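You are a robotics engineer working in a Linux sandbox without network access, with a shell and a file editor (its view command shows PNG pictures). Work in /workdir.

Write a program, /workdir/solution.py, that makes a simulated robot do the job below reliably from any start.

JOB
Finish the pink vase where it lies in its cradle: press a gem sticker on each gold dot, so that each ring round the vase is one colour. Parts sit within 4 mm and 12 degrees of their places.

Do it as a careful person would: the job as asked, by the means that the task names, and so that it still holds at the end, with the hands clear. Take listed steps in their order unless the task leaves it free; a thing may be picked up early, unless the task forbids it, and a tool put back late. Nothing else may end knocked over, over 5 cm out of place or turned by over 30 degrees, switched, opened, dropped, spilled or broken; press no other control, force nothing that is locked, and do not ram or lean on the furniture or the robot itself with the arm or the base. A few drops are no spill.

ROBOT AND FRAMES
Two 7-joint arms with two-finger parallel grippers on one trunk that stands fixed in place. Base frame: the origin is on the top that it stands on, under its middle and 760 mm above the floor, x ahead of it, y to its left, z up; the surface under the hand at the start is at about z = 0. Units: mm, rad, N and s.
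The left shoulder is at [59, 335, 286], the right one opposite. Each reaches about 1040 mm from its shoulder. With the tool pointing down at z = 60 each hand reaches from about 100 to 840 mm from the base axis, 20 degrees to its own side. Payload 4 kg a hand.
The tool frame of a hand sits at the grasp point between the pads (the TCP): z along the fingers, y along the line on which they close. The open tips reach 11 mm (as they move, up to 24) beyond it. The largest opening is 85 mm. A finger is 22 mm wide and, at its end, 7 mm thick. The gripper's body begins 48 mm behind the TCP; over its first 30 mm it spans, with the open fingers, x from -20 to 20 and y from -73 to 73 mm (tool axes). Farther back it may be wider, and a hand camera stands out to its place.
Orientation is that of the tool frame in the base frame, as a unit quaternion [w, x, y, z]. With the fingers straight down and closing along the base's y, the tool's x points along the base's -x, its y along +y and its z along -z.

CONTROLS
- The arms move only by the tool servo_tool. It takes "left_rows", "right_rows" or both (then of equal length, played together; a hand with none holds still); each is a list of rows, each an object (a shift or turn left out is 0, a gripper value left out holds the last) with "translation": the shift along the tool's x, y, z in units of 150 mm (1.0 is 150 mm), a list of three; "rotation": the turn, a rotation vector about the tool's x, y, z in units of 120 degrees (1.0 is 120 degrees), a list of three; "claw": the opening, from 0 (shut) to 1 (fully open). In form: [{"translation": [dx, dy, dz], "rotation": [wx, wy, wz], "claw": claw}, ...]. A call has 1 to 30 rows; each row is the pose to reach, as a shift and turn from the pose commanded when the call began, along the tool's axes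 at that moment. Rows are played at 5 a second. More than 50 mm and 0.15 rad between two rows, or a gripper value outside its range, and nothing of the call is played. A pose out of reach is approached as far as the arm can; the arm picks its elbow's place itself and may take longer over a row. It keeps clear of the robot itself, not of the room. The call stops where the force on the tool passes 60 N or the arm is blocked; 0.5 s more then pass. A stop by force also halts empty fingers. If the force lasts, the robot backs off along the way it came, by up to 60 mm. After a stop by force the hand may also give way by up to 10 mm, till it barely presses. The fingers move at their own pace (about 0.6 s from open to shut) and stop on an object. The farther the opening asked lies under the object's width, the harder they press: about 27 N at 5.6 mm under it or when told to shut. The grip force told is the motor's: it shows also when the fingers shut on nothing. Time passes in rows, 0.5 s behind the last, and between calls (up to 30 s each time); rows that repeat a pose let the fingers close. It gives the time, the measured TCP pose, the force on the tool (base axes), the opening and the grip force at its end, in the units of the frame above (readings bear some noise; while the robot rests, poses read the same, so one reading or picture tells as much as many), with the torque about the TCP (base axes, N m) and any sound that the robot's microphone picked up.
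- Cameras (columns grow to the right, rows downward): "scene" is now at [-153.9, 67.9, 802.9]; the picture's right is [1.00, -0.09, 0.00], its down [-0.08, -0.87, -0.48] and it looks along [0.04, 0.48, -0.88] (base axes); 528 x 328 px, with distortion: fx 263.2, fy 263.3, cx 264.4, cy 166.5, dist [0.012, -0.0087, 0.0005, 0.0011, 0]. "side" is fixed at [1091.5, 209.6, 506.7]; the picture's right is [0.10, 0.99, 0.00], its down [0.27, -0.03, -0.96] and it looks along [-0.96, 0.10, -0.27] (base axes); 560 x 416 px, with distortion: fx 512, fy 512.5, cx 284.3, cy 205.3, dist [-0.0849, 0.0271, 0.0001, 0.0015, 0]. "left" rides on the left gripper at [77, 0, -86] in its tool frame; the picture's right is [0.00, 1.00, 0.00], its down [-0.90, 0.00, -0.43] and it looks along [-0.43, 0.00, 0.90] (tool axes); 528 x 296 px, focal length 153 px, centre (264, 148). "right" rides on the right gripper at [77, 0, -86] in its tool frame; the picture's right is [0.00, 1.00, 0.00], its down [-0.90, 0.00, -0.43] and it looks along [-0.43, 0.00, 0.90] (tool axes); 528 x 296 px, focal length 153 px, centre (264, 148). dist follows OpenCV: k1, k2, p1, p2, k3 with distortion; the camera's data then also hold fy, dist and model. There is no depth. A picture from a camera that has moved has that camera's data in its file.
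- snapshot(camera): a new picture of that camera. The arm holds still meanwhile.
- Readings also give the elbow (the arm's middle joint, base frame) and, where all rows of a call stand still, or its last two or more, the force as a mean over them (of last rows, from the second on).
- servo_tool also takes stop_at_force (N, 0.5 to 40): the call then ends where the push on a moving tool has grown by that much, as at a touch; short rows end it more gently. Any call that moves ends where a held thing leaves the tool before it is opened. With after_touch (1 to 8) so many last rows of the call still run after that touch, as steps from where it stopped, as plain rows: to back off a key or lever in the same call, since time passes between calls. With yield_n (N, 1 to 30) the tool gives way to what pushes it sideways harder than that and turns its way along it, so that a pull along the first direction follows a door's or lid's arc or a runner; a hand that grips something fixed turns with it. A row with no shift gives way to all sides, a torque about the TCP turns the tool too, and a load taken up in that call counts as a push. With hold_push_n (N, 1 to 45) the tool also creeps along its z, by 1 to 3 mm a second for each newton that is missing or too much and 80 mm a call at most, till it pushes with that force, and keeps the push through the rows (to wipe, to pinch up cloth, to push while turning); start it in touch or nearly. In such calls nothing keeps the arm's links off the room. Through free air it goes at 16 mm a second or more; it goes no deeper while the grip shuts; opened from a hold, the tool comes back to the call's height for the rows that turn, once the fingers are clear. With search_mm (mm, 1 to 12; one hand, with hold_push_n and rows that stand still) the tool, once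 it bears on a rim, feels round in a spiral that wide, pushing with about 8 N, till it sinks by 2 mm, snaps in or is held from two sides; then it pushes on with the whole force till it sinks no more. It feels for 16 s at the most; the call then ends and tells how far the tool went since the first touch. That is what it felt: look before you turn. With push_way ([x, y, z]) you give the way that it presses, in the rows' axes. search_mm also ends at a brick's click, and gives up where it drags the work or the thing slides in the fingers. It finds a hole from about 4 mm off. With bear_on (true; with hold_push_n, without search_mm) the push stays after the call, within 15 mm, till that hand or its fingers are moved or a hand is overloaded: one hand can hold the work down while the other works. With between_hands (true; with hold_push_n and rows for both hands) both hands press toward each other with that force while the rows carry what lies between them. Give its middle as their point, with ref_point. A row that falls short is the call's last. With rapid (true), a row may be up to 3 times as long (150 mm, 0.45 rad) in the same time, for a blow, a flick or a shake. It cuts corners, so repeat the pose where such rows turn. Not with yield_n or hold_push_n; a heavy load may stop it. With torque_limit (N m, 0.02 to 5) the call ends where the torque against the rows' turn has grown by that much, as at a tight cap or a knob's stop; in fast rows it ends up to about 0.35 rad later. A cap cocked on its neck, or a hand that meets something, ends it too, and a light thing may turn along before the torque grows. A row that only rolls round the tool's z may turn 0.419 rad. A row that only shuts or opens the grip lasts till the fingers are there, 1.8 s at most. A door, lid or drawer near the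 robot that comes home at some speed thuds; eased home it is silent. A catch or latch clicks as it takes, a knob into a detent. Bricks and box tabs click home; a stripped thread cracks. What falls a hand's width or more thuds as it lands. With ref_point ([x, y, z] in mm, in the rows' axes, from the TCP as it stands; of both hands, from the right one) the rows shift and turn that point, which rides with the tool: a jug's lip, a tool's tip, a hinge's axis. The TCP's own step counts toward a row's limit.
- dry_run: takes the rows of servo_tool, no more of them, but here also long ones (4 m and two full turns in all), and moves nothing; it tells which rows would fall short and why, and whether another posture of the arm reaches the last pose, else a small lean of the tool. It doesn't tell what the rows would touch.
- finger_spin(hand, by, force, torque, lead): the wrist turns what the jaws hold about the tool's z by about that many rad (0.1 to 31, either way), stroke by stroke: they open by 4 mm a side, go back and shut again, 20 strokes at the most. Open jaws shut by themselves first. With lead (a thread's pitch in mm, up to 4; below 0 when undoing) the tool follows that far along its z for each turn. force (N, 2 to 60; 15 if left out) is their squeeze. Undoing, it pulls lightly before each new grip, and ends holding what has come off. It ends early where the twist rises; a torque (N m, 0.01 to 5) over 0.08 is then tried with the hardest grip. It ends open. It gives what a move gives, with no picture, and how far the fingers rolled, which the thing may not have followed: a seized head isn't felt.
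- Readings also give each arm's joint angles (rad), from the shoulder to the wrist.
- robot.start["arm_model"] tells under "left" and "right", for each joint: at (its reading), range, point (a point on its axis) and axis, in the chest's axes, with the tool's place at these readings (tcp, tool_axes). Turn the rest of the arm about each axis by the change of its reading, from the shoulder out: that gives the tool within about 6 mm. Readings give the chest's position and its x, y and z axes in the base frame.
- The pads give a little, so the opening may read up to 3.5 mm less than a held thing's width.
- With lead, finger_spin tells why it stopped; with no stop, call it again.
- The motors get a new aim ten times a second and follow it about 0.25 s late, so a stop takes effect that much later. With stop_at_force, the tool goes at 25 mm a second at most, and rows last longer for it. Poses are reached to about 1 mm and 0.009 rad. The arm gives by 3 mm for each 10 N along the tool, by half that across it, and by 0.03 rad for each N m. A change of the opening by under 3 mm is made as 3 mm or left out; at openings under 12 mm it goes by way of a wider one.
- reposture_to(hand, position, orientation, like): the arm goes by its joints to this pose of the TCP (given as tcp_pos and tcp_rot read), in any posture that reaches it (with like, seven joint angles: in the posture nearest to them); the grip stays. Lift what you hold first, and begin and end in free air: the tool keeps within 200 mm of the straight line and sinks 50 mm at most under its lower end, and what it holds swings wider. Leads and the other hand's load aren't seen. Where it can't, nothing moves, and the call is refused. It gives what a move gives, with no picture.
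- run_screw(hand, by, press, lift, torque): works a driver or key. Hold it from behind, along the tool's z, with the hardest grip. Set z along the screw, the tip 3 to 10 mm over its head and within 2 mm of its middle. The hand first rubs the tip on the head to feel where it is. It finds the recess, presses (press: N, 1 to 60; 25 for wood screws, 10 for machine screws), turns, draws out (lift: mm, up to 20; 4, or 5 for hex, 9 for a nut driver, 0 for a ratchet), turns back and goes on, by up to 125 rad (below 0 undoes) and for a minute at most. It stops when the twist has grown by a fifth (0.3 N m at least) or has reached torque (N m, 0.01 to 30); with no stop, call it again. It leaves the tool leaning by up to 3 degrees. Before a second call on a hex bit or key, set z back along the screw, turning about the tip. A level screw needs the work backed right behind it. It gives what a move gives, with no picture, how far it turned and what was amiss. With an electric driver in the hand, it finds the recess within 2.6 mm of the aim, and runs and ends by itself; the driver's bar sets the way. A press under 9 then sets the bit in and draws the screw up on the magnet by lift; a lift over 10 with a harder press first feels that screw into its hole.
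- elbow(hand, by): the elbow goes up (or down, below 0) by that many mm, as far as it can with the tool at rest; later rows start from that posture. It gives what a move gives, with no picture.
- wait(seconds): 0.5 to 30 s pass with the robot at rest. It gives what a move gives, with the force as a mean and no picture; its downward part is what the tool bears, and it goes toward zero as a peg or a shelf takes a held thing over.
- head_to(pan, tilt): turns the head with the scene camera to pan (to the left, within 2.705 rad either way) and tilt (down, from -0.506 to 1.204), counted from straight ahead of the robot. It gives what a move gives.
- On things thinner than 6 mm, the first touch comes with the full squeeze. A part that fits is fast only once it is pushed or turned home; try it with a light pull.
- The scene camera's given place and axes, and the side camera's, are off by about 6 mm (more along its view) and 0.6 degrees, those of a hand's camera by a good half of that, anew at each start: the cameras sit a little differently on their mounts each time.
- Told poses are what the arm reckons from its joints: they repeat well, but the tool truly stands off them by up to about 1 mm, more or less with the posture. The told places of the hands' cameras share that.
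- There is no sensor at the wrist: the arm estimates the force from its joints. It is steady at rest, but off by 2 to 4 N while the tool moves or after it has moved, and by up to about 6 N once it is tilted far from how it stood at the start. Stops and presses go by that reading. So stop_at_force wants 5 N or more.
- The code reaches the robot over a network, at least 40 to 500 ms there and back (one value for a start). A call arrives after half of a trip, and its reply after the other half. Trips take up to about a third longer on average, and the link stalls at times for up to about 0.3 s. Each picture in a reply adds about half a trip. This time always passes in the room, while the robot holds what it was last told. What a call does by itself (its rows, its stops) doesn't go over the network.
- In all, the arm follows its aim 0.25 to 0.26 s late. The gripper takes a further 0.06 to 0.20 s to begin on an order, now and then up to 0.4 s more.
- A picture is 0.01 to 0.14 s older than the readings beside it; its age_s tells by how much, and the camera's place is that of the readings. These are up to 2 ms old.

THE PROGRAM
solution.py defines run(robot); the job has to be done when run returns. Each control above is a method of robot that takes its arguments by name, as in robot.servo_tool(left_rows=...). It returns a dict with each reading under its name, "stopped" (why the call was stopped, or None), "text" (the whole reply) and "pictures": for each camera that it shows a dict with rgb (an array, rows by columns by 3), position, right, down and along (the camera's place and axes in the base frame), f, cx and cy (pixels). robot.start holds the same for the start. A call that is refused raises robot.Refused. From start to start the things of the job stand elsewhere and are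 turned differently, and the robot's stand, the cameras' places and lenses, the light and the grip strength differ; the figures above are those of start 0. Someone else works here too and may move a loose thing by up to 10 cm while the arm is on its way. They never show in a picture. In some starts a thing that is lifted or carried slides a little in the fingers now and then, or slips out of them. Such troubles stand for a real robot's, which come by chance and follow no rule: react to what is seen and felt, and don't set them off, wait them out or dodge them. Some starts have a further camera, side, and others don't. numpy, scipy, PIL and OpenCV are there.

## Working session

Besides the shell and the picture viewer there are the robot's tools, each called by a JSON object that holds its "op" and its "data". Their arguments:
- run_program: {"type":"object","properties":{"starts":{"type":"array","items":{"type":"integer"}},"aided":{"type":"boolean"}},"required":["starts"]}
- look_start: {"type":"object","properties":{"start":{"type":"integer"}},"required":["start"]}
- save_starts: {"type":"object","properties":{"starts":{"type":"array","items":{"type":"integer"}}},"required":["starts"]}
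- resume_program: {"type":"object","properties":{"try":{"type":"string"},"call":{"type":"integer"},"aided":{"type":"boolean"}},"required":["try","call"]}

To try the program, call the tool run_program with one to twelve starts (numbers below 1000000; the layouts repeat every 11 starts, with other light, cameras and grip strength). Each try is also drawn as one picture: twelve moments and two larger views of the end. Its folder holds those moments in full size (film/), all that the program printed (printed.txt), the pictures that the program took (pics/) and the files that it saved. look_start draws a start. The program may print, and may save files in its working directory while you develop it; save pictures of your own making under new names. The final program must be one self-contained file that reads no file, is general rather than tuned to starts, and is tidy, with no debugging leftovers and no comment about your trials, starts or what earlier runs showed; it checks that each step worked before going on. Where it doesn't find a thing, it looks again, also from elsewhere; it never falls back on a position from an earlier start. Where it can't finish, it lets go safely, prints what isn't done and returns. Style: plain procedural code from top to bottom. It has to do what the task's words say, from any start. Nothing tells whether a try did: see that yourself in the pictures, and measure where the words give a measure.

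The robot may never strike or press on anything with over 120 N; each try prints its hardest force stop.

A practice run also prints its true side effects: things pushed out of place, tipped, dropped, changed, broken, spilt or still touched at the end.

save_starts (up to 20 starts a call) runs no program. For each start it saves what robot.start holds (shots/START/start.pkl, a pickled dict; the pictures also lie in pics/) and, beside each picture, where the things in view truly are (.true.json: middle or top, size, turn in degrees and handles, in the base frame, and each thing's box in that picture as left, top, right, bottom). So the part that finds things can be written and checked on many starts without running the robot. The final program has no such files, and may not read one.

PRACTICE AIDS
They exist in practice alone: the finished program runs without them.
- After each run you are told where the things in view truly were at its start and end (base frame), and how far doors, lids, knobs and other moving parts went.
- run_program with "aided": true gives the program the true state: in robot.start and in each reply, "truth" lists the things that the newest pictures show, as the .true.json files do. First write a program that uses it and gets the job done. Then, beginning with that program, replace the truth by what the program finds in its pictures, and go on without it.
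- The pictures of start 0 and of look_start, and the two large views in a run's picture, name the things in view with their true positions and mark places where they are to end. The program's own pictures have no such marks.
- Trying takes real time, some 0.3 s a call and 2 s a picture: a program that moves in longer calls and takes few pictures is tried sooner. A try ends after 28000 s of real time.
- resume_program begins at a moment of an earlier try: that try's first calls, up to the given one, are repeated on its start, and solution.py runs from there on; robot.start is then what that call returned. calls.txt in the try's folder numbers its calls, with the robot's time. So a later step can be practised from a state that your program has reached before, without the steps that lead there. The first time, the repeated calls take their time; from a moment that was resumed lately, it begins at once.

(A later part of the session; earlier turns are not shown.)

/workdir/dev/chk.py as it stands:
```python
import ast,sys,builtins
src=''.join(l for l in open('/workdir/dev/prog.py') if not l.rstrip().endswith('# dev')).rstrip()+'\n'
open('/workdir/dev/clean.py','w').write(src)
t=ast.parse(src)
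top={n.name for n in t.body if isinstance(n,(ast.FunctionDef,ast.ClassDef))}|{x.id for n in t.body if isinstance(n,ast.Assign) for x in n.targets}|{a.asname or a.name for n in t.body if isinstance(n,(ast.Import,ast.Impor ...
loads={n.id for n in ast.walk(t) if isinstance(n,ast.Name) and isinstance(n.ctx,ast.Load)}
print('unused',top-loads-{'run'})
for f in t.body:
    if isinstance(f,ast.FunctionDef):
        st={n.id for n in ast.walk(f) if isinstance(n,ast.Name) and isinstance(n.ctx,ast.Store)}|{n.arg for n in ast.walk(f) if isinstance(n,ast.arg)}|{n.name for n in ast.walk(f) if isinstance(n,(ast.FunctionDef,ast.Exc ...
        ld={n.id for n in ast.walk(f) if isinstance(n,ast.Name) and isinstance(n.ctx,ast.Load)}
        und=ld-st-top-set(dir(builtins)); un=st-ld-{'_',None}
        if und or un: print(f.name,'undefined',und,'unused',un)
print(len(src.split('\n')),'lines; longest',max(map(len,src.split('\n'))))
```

```bash
cd /workdir; sed -n 380,760p dev/prog.py
```

```text
# ---------------------------------------------------------------- pictures

def make_view(picture):
    """A picture with its camera's data, and its colours as logarithms."""
    return SimpleNamespace(logs=np.log(picture["rgb"].astype(np.float32) + 8), place=np.array(picture["position"]),
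                           axes=np.column_stack([picture["right"], picture["down"], picture["along"]]),
                           focal=picture["f"], centre=np.array([picture["cx"], picture["cy"]]))


def remounted(view, error):
    """The view with the error of the camera's mount (a shift and a turn) taken out."""
    return SimpleNamespace(**{**vars(view), "place": view.place + view.axes @ error[:3],
                              "axes": view.axes @ turn(error[3:], 1)})


def look(arm):
    """A view from the hand's camera, placed by the hand's own pose."""
    reply = arm.robot.snapshot(camera=arm.hand)
    SHOTS.append(dict(pic=reply['pictures'][arm.hand], truth=reply.get('truth'), pose=measured_pose(arm), mount=arm.mount.copy(), tag=[f.name for f in __import__('traceback').extract_stack() if f.name not in ('look', 'look_at_gem')][-1], clock=arm.reply['clock'], own=(reply.get(arm.hand + '_tcp_pos'), reply.get(arm.hand + '_tcp_rot'))))  # dev
    view = make_view(reply["pictures"][arm.hand])
    place, axes = measured_pose(arm)
    view.place, view.axes = place + axes @ CAMERA_PLACE, axes @ CAMERA_AXES
    return remounted(view, arm.mount)


def look_at(arm, point, out, distance, yaw=0, roll=0, lean=0, back=0):
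    """A view from above a point (angles in degrees), or from as near to there as the arm gets."""
    normal = turn(out, np.radians(roll)) @ UP
    axes = tool_axes(normal, turn(UP, np.radians(yaw)) @ out, np.radians(lean))
    try:
        travel(arm, unfolded(arm, (point + normal * distance - out * back, axes)))
    except Short:
        set_fingers(arm, None)
    return look(arm)


def head_views(robot):
    """Views from the head: as it stands, and then turned to either side."""
    yield make_view(robot.snapshot(camera="scene")["pictures"]["scene"])
    pan = robot.start["head pan, tilt"][0]
    for other in (pan + 0.3, pan - 0.4, 0.0, -pan, pan):
        robot.head_to(pan=other, tilt=1.05)
        yield make_view(robot.snapshot(camera="scene")["pictures"]["scene"])


def project(view, points):
    local = (points - view.place) @ view.axes
    return view.centre + view.focal * local[..., :2] / np.maximum(local[..., 2:], 1e-3)


def on_plane(view, pixels, point, normal):
    """Where the rays through some pixels meet a plane."""
    rays = (pixels - view.centre) / view.focal @ view.axes[:, :2].T + view.axes[:, 2]
    return view.place + rays * ((point - view.place) @ normal / (rays @ normal))[..., None]


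def sample(view, pixels):
    """The log colours at some pixels; not a number outside the picture."""
    places = [pixels[..., 1], pixels[..., 0]]
    return np.stack([map_coordinates(view.logs[..., k], places, order=1, cval=np.nan) for k in range(3)], -1)


def tint(logs):
    """Red and blue against green, which leaves the brightness out."""
    return logs[..., [0, 2]] - logs[..., 1:2]


def red_and_blue(logs):
    return np.moveaxis(tint(logs), -1, 0)


def is_pink(logs):
    red, blue = red_and_blue(logs)
    return ((red + blue > 0.08) & (red > 0.06) & (red < 0.65) & (blue > -0.25) & (blue < 0.6 * red + 0.03)
            & (logs[..., 0] > 3.7))


def is_vivid(logs):
    """Green, blue or purple, as the coloured gems are."""
    red, blue = red_and_blue(logs)
    return ((red < -0.3) | (blue > 0.35)) & (logs.max(-1) > 3.9)


def hue(logs):
    """The middle colour of some samples as a point on the unit circle, or zero if it is white."""
    middle = np.nanmedian(tint(logs), axis=0)
    return unit(middle) if length(middle) > 0.28 else np.zeros(2)


def same_colour(one, other):
    return length(one - other) < 0.6


def smooth(view):
    return cv2.GaussianBlur(view.logs, (0, 0), 0.6)


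def grown(mask, pixels):
    return cv2.dilate(mask.astype(np.uint8), np.ones((2 * pixels + 1,) * 2, np.uint8)) > 0


def patches(mask, least):
    """Each connected patch of a mask that has at least so many pixels."""
    count, labels, stats, _ = cv2.connectedComponentsWithStats(mask.astype(np.uint8))
    return [labels == label for label in range(1, count) if stats[label, cv2.CC_STAT_AREA] >= least]


def pixels_of(mask):
    return np.argwhere(mask)[:, ::-1].astype(float)


def patch_on_level(view, patch, height):
    """The middle of a patch that lies at some height, and about how many mm2 it covers."""
    middle = on_plane(view, pixels_of(patch).mean(0), UP * height, UP)
    depth = max((middle - view.place) @ view.axes[:, 2], 0)
    return middle, patch.sum() * (depth / view.focal) ** 2


# ---------------------------------------------------------------- finding the vase and its dots

def vases_in(view):
    """Pink patches that may be the vase, with their middles; those that have gems beside them first."""
    logs = smooth(view)
    magenta = tint(logs).sum(-1)
    pink = is_pink(logs) & (magenta > np.median(magenta[length(tint(logs)) < 0.25]) + 0.14)
    pink = cv2.morphologyEx(pink.astype(np.uint8), cv2.MORPH_OPEN, np.ones((3, 3)))
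    gem_pixels = 2 * int(10 * view.focal / (view.place[2] - VASE_TOP)) + 1
    pink = cv2.morphologyEx(pink, cv2.MORPH_CLOSE, np.ones((gem_pixels, gem_pixels)))
    vivid = is_vivid(view.logs)
    found = []
    for patch in patches(pink, 20):
        middle, area = patch_on_level(view, patch, VASE_TOP - 15)
        if 1500 < area < 30000:
            found.append((vivid[grown(patch, 4)].mean(), area, across(middle, UP) + UP * VASE_TOP, patch))
    return [entry[2:] for entry in sorted(found, key=lambda entry: entry[:2], reverse=True)]


def centre_on_vase(arm, spot):
    """Looks down near a spot until the vase is under the hand; returns its top and the way it lies."""
    height = spot[2]
    for distance in (190, 150, 150):
        view = look_at(arm, spot, outward(arm, spot), distance)
        near = [(top, patch) for top, patch in vases_in(view) if length(top - spot) < 200 and within_reach(arm, top)]
        if not near:
            break
        top, patch = near[0]
        if distance == 150 and length(top - spot) < 40:
            places = on_plane(view, pixels_of(patch), UP * (VASE_TOP - 15), UP)
            outline = cv2.minAreaRect(places[:, :2].astype(np.float32))
            (x, y), sides, angle = outline
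            axis = turn(UP, np.radians(angle + 90 * (sides[1] > sides[0])))[:, 0]
            return np.array([x, y, height]), axis * np.sign(axis @ outward(arm, top))
        spot = top
    raise Missing("the vase does not show under the hand")


def dot_pixels(view):
    """The middles of the gold spots that have pink all round them, or pink overexposed to white."""
    logs = smooth(view)
    pink = is_pink(logs) | ((logs[..., 0] > np.log(250)) & (logs[..., 2] > np.log(215)))
    red, blue = red_and_blue(logs)
    share = cv2.blur(pink.astype(np.float32), (21, 21))
    yellowness = cv2.blur(blue * pink, (21, 21)) / np.maximum(share, 0.01) - blue
    found = []
    for patch in patches((yellowness > 0.19) & (red > 0.03) & (share > 0.2), 3):
        rim = grown(patch, 2) & ~grown(patch, 1)
        if patch.sum() < 500 and pink[rim].mean() > 0.8 and yellowness[patch].max() > 0.26:
            found.append(np.average(pixels_of(patch), 0, yellowness[patch] - 0.15))
    return np.reshape(found, (-1, 2))


def fingertip_pixel(views, guess):
    """Where the slit between the shut fingers ends in the picture: they alone are dark in all views."""
    light = np.exp(np.max([view.logs.mean(-1) for view in views], axis=0))
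    column, row = np.round(guess).astype(int)
    fall = -np.diff(light[row - 16:row + 17, column - 3:column + 4].mean(1))
    top = row - 15.5 + peak(fall)
    band = light[int(top) + 2:int(top) + 5, column - 13:column + 14].mean(0)
    return np.array([column - 13 + peak(np.sort(band)[6] - band), top])


def peak(values):
    """Where a row of values is highest, to a fraction of a step."""
    near = np.abs(np.arange(len(values)) - values.argmax()) <= 1
    return np.average(np.flatnonzero(near), weights=np.maximum(values[near], 1e-6))


def measure_dots(views, tip):
    """Fits the dots' places and the error of the camera's mount to all views at once.

    `tip` is where the fingers ended in the last view, or None if the mount is known already.
    """
    sights = [(number, pixel) for number, view in enumerate(views) for pixel in dot_pixels(view)]
    rough = np.array([on_plane(views[number], pixel, UP * (VASE_TOP - 3), UP) for number, pixel in sights])
    groups = [group for group in gather(rough, 11.0) if len({sights[k][0] for k in group}) >= 3]
    if not groups:
        return np.zeros((0, 3)), np.zeros(6)
    doubt = np.concatenate([MOUNT_DOUBT * (1e-3 if tip is None else 1), np.full(3 * len(views), POSE_DOUBT)])
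    tip_pixel = None if tip is None else fingertip_pixel(views, project(views[-1], tip))

    def misfit(unknown):
        sways = unknown[6:len(doubt)].reshape(-1, 3)
        true_views = [remounted(view, unknown[:6]) for view in views]
        errors = [(project(true_views[sights[k][0]], dot + sways[sights[k][0]]) - sights[k][1]) / 0.2
                  for dot, group in zip(unknown[len(doubt):].reshape(-1, 3), groups) for k in group]
        if tip is not None:
            errors.append((project(true_views[-1], tip) - tip_pixel) / 0.05)
        return np.concatenate(errors + [unknown[:len(doubt)] / doubt])

    start = np.concatenate([0 * doubt] + [rough[group].mean(0) for group in groups])
    fit = least_squares(misfit, start, loss="soft_l1", f_scale=3, x_scale="jac")
    LOG.append(('BA', len(groups), [len(g) for g in groups], 'rms %.2f' % (0.2 * np.sqrt(np.mean(fit.fun[:-len(doubt)] ** 2))), fit.x[:3], fit.x[3:6] * 57.3, tip_pixel, 'sway %.1f' % abs(fit.x[6:len(doubt)]).max()))  # dev
    return fit.x[len(doubt):].reshape(-1, 3), fit.x[:6]


def fit_axis(dots, top, axis):
    """The vase's axis, as a point and a direction, from the dots on it and its rough place."""
    side = np.cross(UP, axis)

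    def axis_for(unknown):
        return top + side * unknown[0] + UP * (unknown[1] - VASE_RADIUS), turn(UP, unknown[2]) @ axis

    def misfit(unknown):
        centre, way = axis_for(unknown)
        return np.append((length(across(dots - centre, way)) - VASE_RADIUS) / 0.3, unknown / [4, 1, 0.05])

    return axis_for(least_squares(misfit, np.zeros(3), loss="soft_l1", x_scale="jac").x)


def ring_colour(views, centre, axis):
    """The colour of the gems that already sit round a point on the vase's axis."""
    normals = np.array([turn(axis, angle) @ UP for angle in np.radians(np.arange(-90, 91, 2))])
    places = centre + normals * (VASE_RADIUS + 7)
    samples = []
    for view in views:
        sight = across(view.place - places, axis)
        facing = (sight * normals).sum(1) > 0.5 * length(sight)
        samples += [sample(view, project(view, places[facing] + axis * shift)) for shift in (-3, 0, 3)]
    samples = np.vstack(samples)
    vivid = is_vivid(samples)
    return hue(samples[vivid]) if vivid.mean() > 0.006 else np.zeros(2)


def survey_vase(arm, spot):
    """The vase near a spot: its top, and its bare dots from the arm's base outward, each with its ring's colour."""
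    take_posture(arm, spot)
    set_fingers(arm, 0)
    top, axis = centre_on_vase(arm, spot)
    views = [look_at(arm, top, axis, 150, back=25),
             look_at(arm, top, axis, 110, yaw=55, back=10),
             look_at(arm, top, axis, 100, roll=30, lean=10, back=35),
             look_at(arm, top, axis, 75, lean=20, back=15),
             look_at(arm, top, axis, 100, roll=-30, lean=10, back=35),
             look_at(arm, top, axis, 110, yaw=-55, back=10)]
    arm.reply = arm.robot.wait(seconds=0.5)
    place, axes = measured_pose(arm)
    take_posture(arm, top)
    dots, error = measure_dots(views, None if arm.mount.any() else place + axes @ SEEN_TIP)
    arm.mount = arm.mount + error
    views = [remounted(view, error) for view in views]
    log(arm, 'rough', top, axis)  # dev
    centre, axis = fit_axis(dots, top, axis)
    log(arm, 'fine', centre, axis, *(LOG.pop() if LOG else []))  # dev
    sites = []
    for dot in sorted(dots, key=lambda dot: dot @ axis):
        radial = across(dot - centre, axis)
        if abs(length(radial) - VASE_RADIUS) < 3:
            sites.append(SimpleNamespace(dot=dot, normal=unit(radial), axis=axis,
                                         colour=ring_colour(views, dot - radial, axis)))
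            log(arm, 'site', dot, unit(radial), '%.1f' % length(radial), sites[-1].colour)  # dev
    return SimpleNamespace(top=centre + UP * VASE_RADIUS, axis=axis, sites=sites)


def find_vase(robot, arms):
    """Finds the vase and brings the nearer hand to it; returns that arm and the vase."""
    for view in head_views(robot):
        for spot, _ in vases_in(view)[:3]:
            arm, other = sorted(arms, key=lambda arm: length(arm.shoulder - spot))
            if within_reach(arm, spot):
                park(other)
                with suppress(Missing):
                    vase = survey_vase(arm, spot)
                    if vase.sites:
                        return arm, vase
                take_posture(arm, spot)
    raise Trouble("no pink vase with gold dots was found")


# ---------------------------------------------------------------- finding gems

def circles(foot, normal, rims):
    """Points on some circles of a gem, each given by its height and radius."""
    return np.vstack([foot + normal * height + radius * CIRCLE @ plane_axes(normal) for height, radius in rims])


def outline(view, foot, normal, rims):
    """Pixels on the outline of a gem, one for each direction of CIRCLE."""
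    pixels = project(view, circles(foot, normal, rims))
    return pixels[np.argmax(pixels @ CIRCLE.T, axis=0)]


def edge_worth(colour_step, light_step):
    """How much the steps in colour and in brightness across a line make it an edge, from 0 to 3."""
    return np.nan_to_num(2 * np.tanh(length(tint(colour_step)) / 0.35) + np.tanh(np.abs(light_step.mean(-1)) / 0.12))


def outline_score(view, foot, normal, shifts):
    """How well a gem's outline fits the picture at each of some shifts from `foot`."""
    middle = foot + normal * 6
    moved = (project(view, middle + shifts) - project(view, middle))[:, None]
    steps = []
    for rims, gap in ((CROWN, 1.2), (CROWN + BASE, 0.9)):
        edge = outline(view, foot, normal, rims) + moved
        steps.append(sample(view, edge - CIRCLE * gap) - sample(view, edge + CIRCLE * gap))
    return edge_worth(*steps).mean(1)


def fit_gem(views, foot, normal, reach, step=0.5):
    """The gem whose outline best fits the views near `foot`: its place, colour and the score of the fit.

    Glare may whiten most of a coloured gem, so a few vivid facets decide its colour.
    """
    shifts = grid(normal, reach, step).reshape(-1, 3)
    scores = np.mean([outline_score(view, foot, normal, shifts) for view in views], axis=0)
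    foot = foot + np.average(shifts, 0, np.exp(20 * scores / max(scores.max(), 0.1)))
    facets = np.vstack([sample(view, project(view, circles(foot, normal, FACETS))) for view in views])
    vivid = is_vivid(facets)
    return SimpleNamespace(foot=foot, colour=hue(facets[vivid] if vivid.mean() > 0.02 else facets), score=scores.max())


def is_white(colour):
    return not colour.any()


def least_score(colour):
    """A coloured gem shows a far clearer outline than a white one."""
    return 0.55 if is_white(colour) else 1.8


def ring_round(view, foot):
    """The log colours of the level surface round a gem."""
    return sample(view, project(view, circles(foot, UP, [(0, 17)])))


def clutter(rings):
    """How many edges there are on some rings round a place: the corners and patterns of other things have many."""
    steps = rings - np.roll(rings, 1, axis=1)
    return edge_worth(steps, steps).mean()


def roundness(view, places):
    """For a level grid of places a millimetre apart: how much a gem's rim shows round each."""
    flat = cv2.GaussianBlur(sample(view, project(view, places + UP * 4)), (0, 0), 0.7)
    total = 0
    for way in CIRCLE[::2]:
        inner, outer, far = (np.roll(flat, -np.round(way * radius).astype(int), (1, 0)) for radius in (8.3, 11.9, 15.5))
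        total += (edge_worth(inner - outer, inner - outer) - edge_worth(far - outer, far - outer)) / 16
    return total


def gems_in(views, spot):
    """The gems that lie round a spot, at its height; each is the surer the better its ground suits that height."""
    places = spot + grid(UP, 130, 1)
    score = np.mean([roundness(view, places) for view in views], axis=0)
    peaks = (score == cv2.dilate(score, np.ones((17, 17)))) & (score > 0.15)
    gems = []
    for place in places[peaks]:
        showing = [view for view in views if np.isfinite(ring_round(view, place)).all()]
        if len(showing) >= 2:
            gem = fit_gem(showing, fit_gem(showing, place, UP, 7.5, 1.5).foot, UP, 2)
            rings = np.array([ring_round(view, gem.foot) for view in showing])
            edges, on_tile = clutter(rings), np.nanmedian(rings) > PALE
            gem.sureness = gem.score - edges + 0.3 * (on_tile == (spot[2] > 0))
            most_edges = min(0.35, 0.42 * gem.score) if is_white(gem.colour) else gem.score - 1.6
            if gem.score > max(least_score(gem.colour), 0.6 if on_tile else 1.0) and edges < most_edges:
                gems.append(gem)
    return gems
```

```bash
cd /workdir; sed -n 760,1056p dev/prog.py
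```

```text
def tiles_in(view):
    """The middles of groups of small vivid spots on a pale ground, the largest groups first."""
    ground = np.log(cv2.medianBlur(np.exp(view.logs).clip(1, 255).astype(np.uint8), 15).astype(np.float32))
    red, blue = red_and_blue(view.logs - ground)
    vivid = (np.hypot(red, blue) > 0.3) & ((red < -0.15) | (blue > 0.3))
    pale = (length(tint(ground)) < 0.3) & (ground.mean(-1) > PALE)
    spots = [patch_on_level(view, patch, TILE_TOP + 7) for patch in patches(vivid & pale & ~grown(is_pink(smooth(view)), 0), 3)]
    spots = np.array([middle for middle, area in spots if 80 < area < 600]).reshape(-1, 3)
    return [spots[group] for group in sorted(gather(spots, 110), key=len, reverse=True)]


def is_new(gem, gems):
    return all(length(gem.foot - other.foot) > 18 for other in gems)


def survey_spot(arm, vase, spot):
    """The loose gems round a spot, on a tile or on the table."""
    out = outward(arm, spot)
    spot = off_base(arm, across(spot, UP), SURVEY_RADIUS)
    views = [look_at(arm, spot, out, 150, yaw=50, back=20),
             look_at(arm, spot, out, 165, back=20),
             look_at(arm, spot, out, 150, yaw=-50, back=20)]
    found = gems_in(views, spot + UP * TILE_TOP) + gems_in(views, spot)
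    gems = []
    for gem in sorted(found, key=lambda gem: gem.sureness, reverse=True):
        if gap_to_vase(vase, gem.foot) > 0 and is_new(gem, gems):
            gems.append(gem)
            log(arm, 'gem', gem.foot, gem.colour, '%.2f %.2f' % (gem.score, gem.sureness))  # dev
    return gems


def enough_gems(gems, sites):
    return all(sum(same_colour(gem.colour, site.colour) for gem in gems)
               >= sum(same_colour(other.colour, site.colour) for other in sites) for site in sites)


def in_work_area(arm, vase, tiles, point):
    """Whether a point is by the arm's base, the vase or a tile; farther off stand things that the hand could hit."""
    return within_reach(arm, point) and (radius_of(arm, point) < 145 or gap_to_vase(vase, across(point, UP)) < 90
                                         or any(length(across(point - tile, UP)) < 150 for tile in tiles))


def likely_spots(arm, vase, tiles, first, gems):
    """Where to look for gems: at some spots first, where the head sees any, by those found so far, by the vase.

    The tiles that the head finds on the way are added to `tiles`.
    """
    yield from first + tiles
    for view in head_views(arm.robot):
        for spots in tiles_in(view):
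            spots = spots[length(spots - vase.top) > 170]
            if len(spots):
                middle = (spots.min(0) + spots.max(0)) / 2
                if len(spots) > 1:
                    tiles.append(middle)
                yield middle
    yield from [gem.foot for gem in gems]
    side = np.cross(UP, vase.axis)
    yield from (vase.top + side * 135, vase.top - side * 135)


def find_gems(arm, vase, tiles, first):
    """Looks for loose gems until there is one for each bare dot, or no place is left to look."""
    gems, seen = [], []
    for spot in likely_spots(arm, vase, tiles, first, gems):
        if in_work_area(arm, vase, tiles, spot) and all(length((spot - other)[:2]) > 60 for other in seen):
            seen.append(spot)
            log(arm, 'spot', spot)  # dev
            gems += [gem for gem in survey_spot(arm, vase, spot)
                     if in_work_area(arm, vase, tiles, gem.foot) and is_new(gem, gems)]
            if enough_gems(gems, vase.sites):
                break
    return sorted(gems, key=lambda gem: gem.sureness, reverse=True)


# ---------------------------------------------------------------- handling a gem

def hover_over_gem(arm, vase, gem, least):
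    """Brings the open fingers over a gem and measures it from there; returns the pose and lean to take it.

    A white gem shows too faintly in one view to be placed far from where the survey had it.
    """
    for _ in range(3):
        out, lean = plan_grasp(arm, vase, gem.foot, least)
        travel(arm, shifted(pose_over(gem.foot, UP, out, lean), UP * HOVER), OPEN)
        seen = fit_gem([look(arm)], gem.foot, UP, 1.5 if is_white(gem.colour) else 7)
        log(arm, 'hover', seen.foot - gem.foot, seen.colour, '%.2f' % seen.score, 'lean %.0f' % np.degrees(lean), 'true', off(seen.foot, UP, out))  # dev
        if seen.score < least_score(gem.colour) or not same_colour(seen.colour, gem.colour):
            break
        shift, gem.foot = length(seen.foot - gem.foot), seen.foot
        if shift < 5:
            return pose_over(gem.foot, UP, out, lean), lean
    raise Missing("a gem is not where it was seen")


def pick(arm, vase, gem, site):
    """Takes a gem by its rim; returns the lean at which the hand holds it."""
    least = least_lean(arm, site.dot, site.normal, site.axis)
    if least is None:
        raise Trouble("a dot lies out of the hand's reach")
    for _ in range(3):
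        pose, lean = hover_over_gem(arm, vase, gem, least)
        arm.taken_at = pose
        height = push_down(arm, pose, UP, 3.0, 1.0, 4.0)
        if height < 3:
            settle(arm, pose, UP, height + GRIP_HEIGHT)
            if grip_rim(arm):
                move(arm, shifted(pose, UP * 25), step=10)
                return lean
        move(arm, shifted(pose, UP * HOVER), step=10)
    raise Missing("a gem could not be taken")


def let_go(arm):
    """Draws the hand back and frees it; a gem that it still holds goes back to where it was taken."""
    with suppress(Slipped):
        place, axes = arm.aim
        approach(arm, unfolded(arm, (place + unit(UP - axes[:, 2]) * 25, axes)))
        if holds_gem(arm):
            pose = arm.taken_at
            travel(arm, shifted(pose, UP * HOVER))
            settle(arm, pose, UP, push_down(arm, pose, UP, 7.0, 1.0, 4.0) + 0.5)
            set_fingers(arm, OPEN)
    approach(arm, unfolded(arm, raised(arm, arm.aim, SAFE_HEIGHT)))


def over_dot(site, lean):
    return shifted(pose_over(site.dot, site.normal, site.axis, lean), site.normal * HOVER)


def carry_to_vase(arm, vase, goal):
    """Carries the gem low as far as there is room: from there it would not roll away if it slipped."""
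    with suppress(Short):
        play(arm, list(takewhile(lambda pose: room(arm, vase, pose) > 15, way_to(arm, goal, arm.aim[0][2]))))
    log(arm, 'low to', arm.aim[0].round(), reading(arm, 'joint angles').round(1))  # dev


def dots_near(view, dot, normal):
    dots = on_plane(view, dot_pixels(view), dot, normal)
    return dots[length(dots - dot) < 5]


def hover_over_dot(arm, site, lean):
    """Brings the gem over its dot; returns the view from there, and the dot's place in it."""
    travel(arm, over_dot(site, lean))
    if not holds_gem(arm):
        raise Slipped("the gem is no longer in the fingers")
    view = look(arm)
    dots = dots_near(view, site.dot, site.normal)
    log(arm, 'dot', *[d - site.dot for d in dots])  # dev
    if not len(dots):
        raise Missing("a dot is not where it was seen")
    return view, dots[0]


def offset_in_hand(view, site, stand_out):
    """How far along the vase the held gem sat off its place in the view from over the dot."""
    foot = site.dot + site.normal * (HOVER - stand_out)
    return (fit_gem([view], foot, site.normal, 5).foot - foot) @ site.axis


def press_and_open(arm, pose, normal, height):
    """Presses the gem on in a light grip and opens while still sinking, so that the fingers do not peel it off.

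    A gem that is barely held is kept pressed from the first touch on, and the grip is not eased.
    """
    sinking = [shifted(pose, normal * level) for level in np.linspace(height + 0.5, min(height, 2.0) - 3, 8)]
    try:
        if height < BARELY_HELD:
            light = reading(arm, "width") - LIGHT_SQUEEZE
            move(arm, shifted(pose, normal * (height + 1.8)))
            move(arm, shifted(pose, normal * (height + 1.0)), light, rest=3)
            play(arm, sinking + sinking[-1:], [light] * 5 + [OPEN] * 4)
        else:
            play(arm, sinking[2:] + sinking[-1:], [0] * 3 + [OPEN] * 4)
    except Slipped:
        play(arm, sinking[-1:] * 4, OPEN)


def look_at_gem(arm, dot, normal):
    """A view of the gem that has been put on a dot."""
    view = look(arm)
    if len(dots_near(view, dot, normal)):
        raise Slipped("the gem did not stay on the vase")
    return view


def take_again(arm, dot, site, lean, height):
    """Takes the gem that lies between the open fingers off the vase; returns how far it sits off its place in them.

    The fingers follow it only to the camera's side: behind them they would reach the next gem.
    """
    for lower in (0, 0.8, 1.6):
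        miss = (fit_gem([look_at_gem(arm, dot, site.normal)], dot, site.normal, 7).foot - dot) @ site.axis
        pose = pose_over(dot + site.axis * max(miss, 0), site.normal, site.axis, lean)
        settle(arm, pose, site.normal, height - lower)
        if grip_rim(arm):
            move(arm, shifted(pose, site.normal * (height + 8)), step=2)
            return min(miss, 0)
    raise Slipped("the gem could not be taken again")


def stick(arm, site, lean):
    """Sticks the held gem on its dot, and takes it off again until it holds there.

    A gem that has not stuck slides down against the lower finger when the fingers open.
    """
    normal, side = site.normal, np.cross(site.normal, site.axis)
    offset = 0.0
    for attempt in range(8):
        view, dot = hover_over_dot(arm, site, lean)
        height = push_down(arm, pose_over(dot - site.axis * offset, normal, site.axis, lean), normal, 7.0, 0.8, 4.0)
        log(arm, 'held %.1f prior %.1f' % (offset_in_hand(view, site, height), offset))  # dev
        if height < BARELY_HELD:
            offset += IN_HAND_TRUST * (offset_in_hand(view, site, height) - offset)
        pose = pose_over(dot - site.axis * offset, normal, site.axis, lean)
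        press_and_open(arm, pose, normal, height)
        near = look_at_gem(arm, dot, normal)
        slide = (fit_gem([near], dot, normal, 7).foot - measured_pose(arm)[0]) @ side
        log(arm, 'released h %.1f slide %.1f' % (height, slide), 'true', off(dot, normal, site.axis))  # dev
        if abs(slide) < 2.0:
            move(arm, shifted(pose, normal * 16), step=6)
            move(arm, shifted(pose, normal * HOVER), rest=2)
            far = look_at_gem(arm, dot, normal)
            gem = fit_gem([near, far], dot, normal, 6)
            log(arm, 'done %.1f %.1f %.2f' % ((gem.foot - dot) @ side, (gem.foot - dot) @ site.axis, fit_gem([far], gem.foot, normal, 1.5).score), 'true', off(dot, normal, site.axis))  # dev
            if fit_gem([far], gem.foot, normal, 1.5).score < least_score(site.colour):
                raise Slipped("the gem did not stay on the vase")
            if length(gem.foot - dot) < 3.0 + 0.1 * attempt:
                return
            move(arm, shifted(pose, normal * 16))
            settle(arm, pose, normal, 2.0)
        offset = take_again(arm, dot, site, lean, np.clip(height + 0.2, 0, 1.6))
    raise Trouble("a gem does not stick")


# ---------------------------------------------------------------- the job

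def fill_sites(arm, vase, gems):
    """Sets a gem on each bare dot for which there is one."""
    for site in vase.sites:
        for gem in [gem for gem in gems if same_colour(gem.colour, site.colour)]:
            log(arm, 'GEM', gem.foot, site.dot)  # dev
            gems = [other for other in gems if other is not gem]
            try:
                lean = pick(arm, vase, gem, site)
            except Missing as trouble:
                print(f"Left for later: {trouble}.")
                log(arm, 'TROUBLE', trouble)  # dev
                continue
            carry_to_vase(arm, vase, over_dot(site, lean))
            stick(arm, site, lean)
            break


def finish_vase(arm, vase):
    """Fills the bare dots and surveys the vase again until none is left; returns how many are still bare."""
    tiles, mishaps = [], []
    for _ in range(6):
        try:
            fill_sites(arm, vase, find_gems(arm, vase, tiles, mishaps))
        except Trouble as trouble:
            print(f"Looking again: {trouble}.")
            log(arm, 'TROUBLE', trouble)  # dev
            mishaps.insert(0, measured_pose(arm)[0])
            let_go(arm)
        vase = survey_vase(arm, vase.top)
        if not vase.sites:
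            break
    return len(vase.sites)


def run(robot):
    arms = [make_arm(robot, hand) for hand in ("left", "right")]
    try:
        bare = finish_vase(*find_vase(robot, arms))
        print(f"Not done: {bare} gold dots are still bare." if bare else "Done: each gold dot has its gem.")
    except (Trouble, robot.Refused) as trouble:
        print(f"Not done: the vase is unfinished, because {trouble}.")
        for arm in arms:
            with suppress(Trouble, robot.Refused):
                let_go(arm)
    pickle.dump(SHOTS, open('shots.pkl', 'wb'))  # dev


SHOTS, LOG, FILE = [], [], []  # dev
def log(arm, *words):  # dev
    np.set_printoptions(precision=2, suppress=True, linewidth=200)  # dev
    if not FILE: FILE.append(open('log.txt', 'w'))  # dev
    print('%.0f' % arm.reply['clock'], '#%d' % (len(SHOTS) - 1), *words, file=FILE[0], flush=True)  # dev
def off(foot, normal, axis=None):  # dev
    T = [np.array(t['centre']) - normal * 5.35 - foot for t in SHOTS[-1]['truth'] or [] if t['name'] == 'gem sticker']  # dev
    if not T: return None  # dev
    d = min(T, key=length)  # dev
    return d if axis is None else np.array([d @ np.cross(normal, axis), d @ axis, d @ normal])  # dev
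```

```bash
cd /workdir; cp dev/prog.py dev/prog_v5.py; cp dev/prog.py solution.py; cd dev; python chk.py
```

```text
unused set()
1017 lines; longest 128
```

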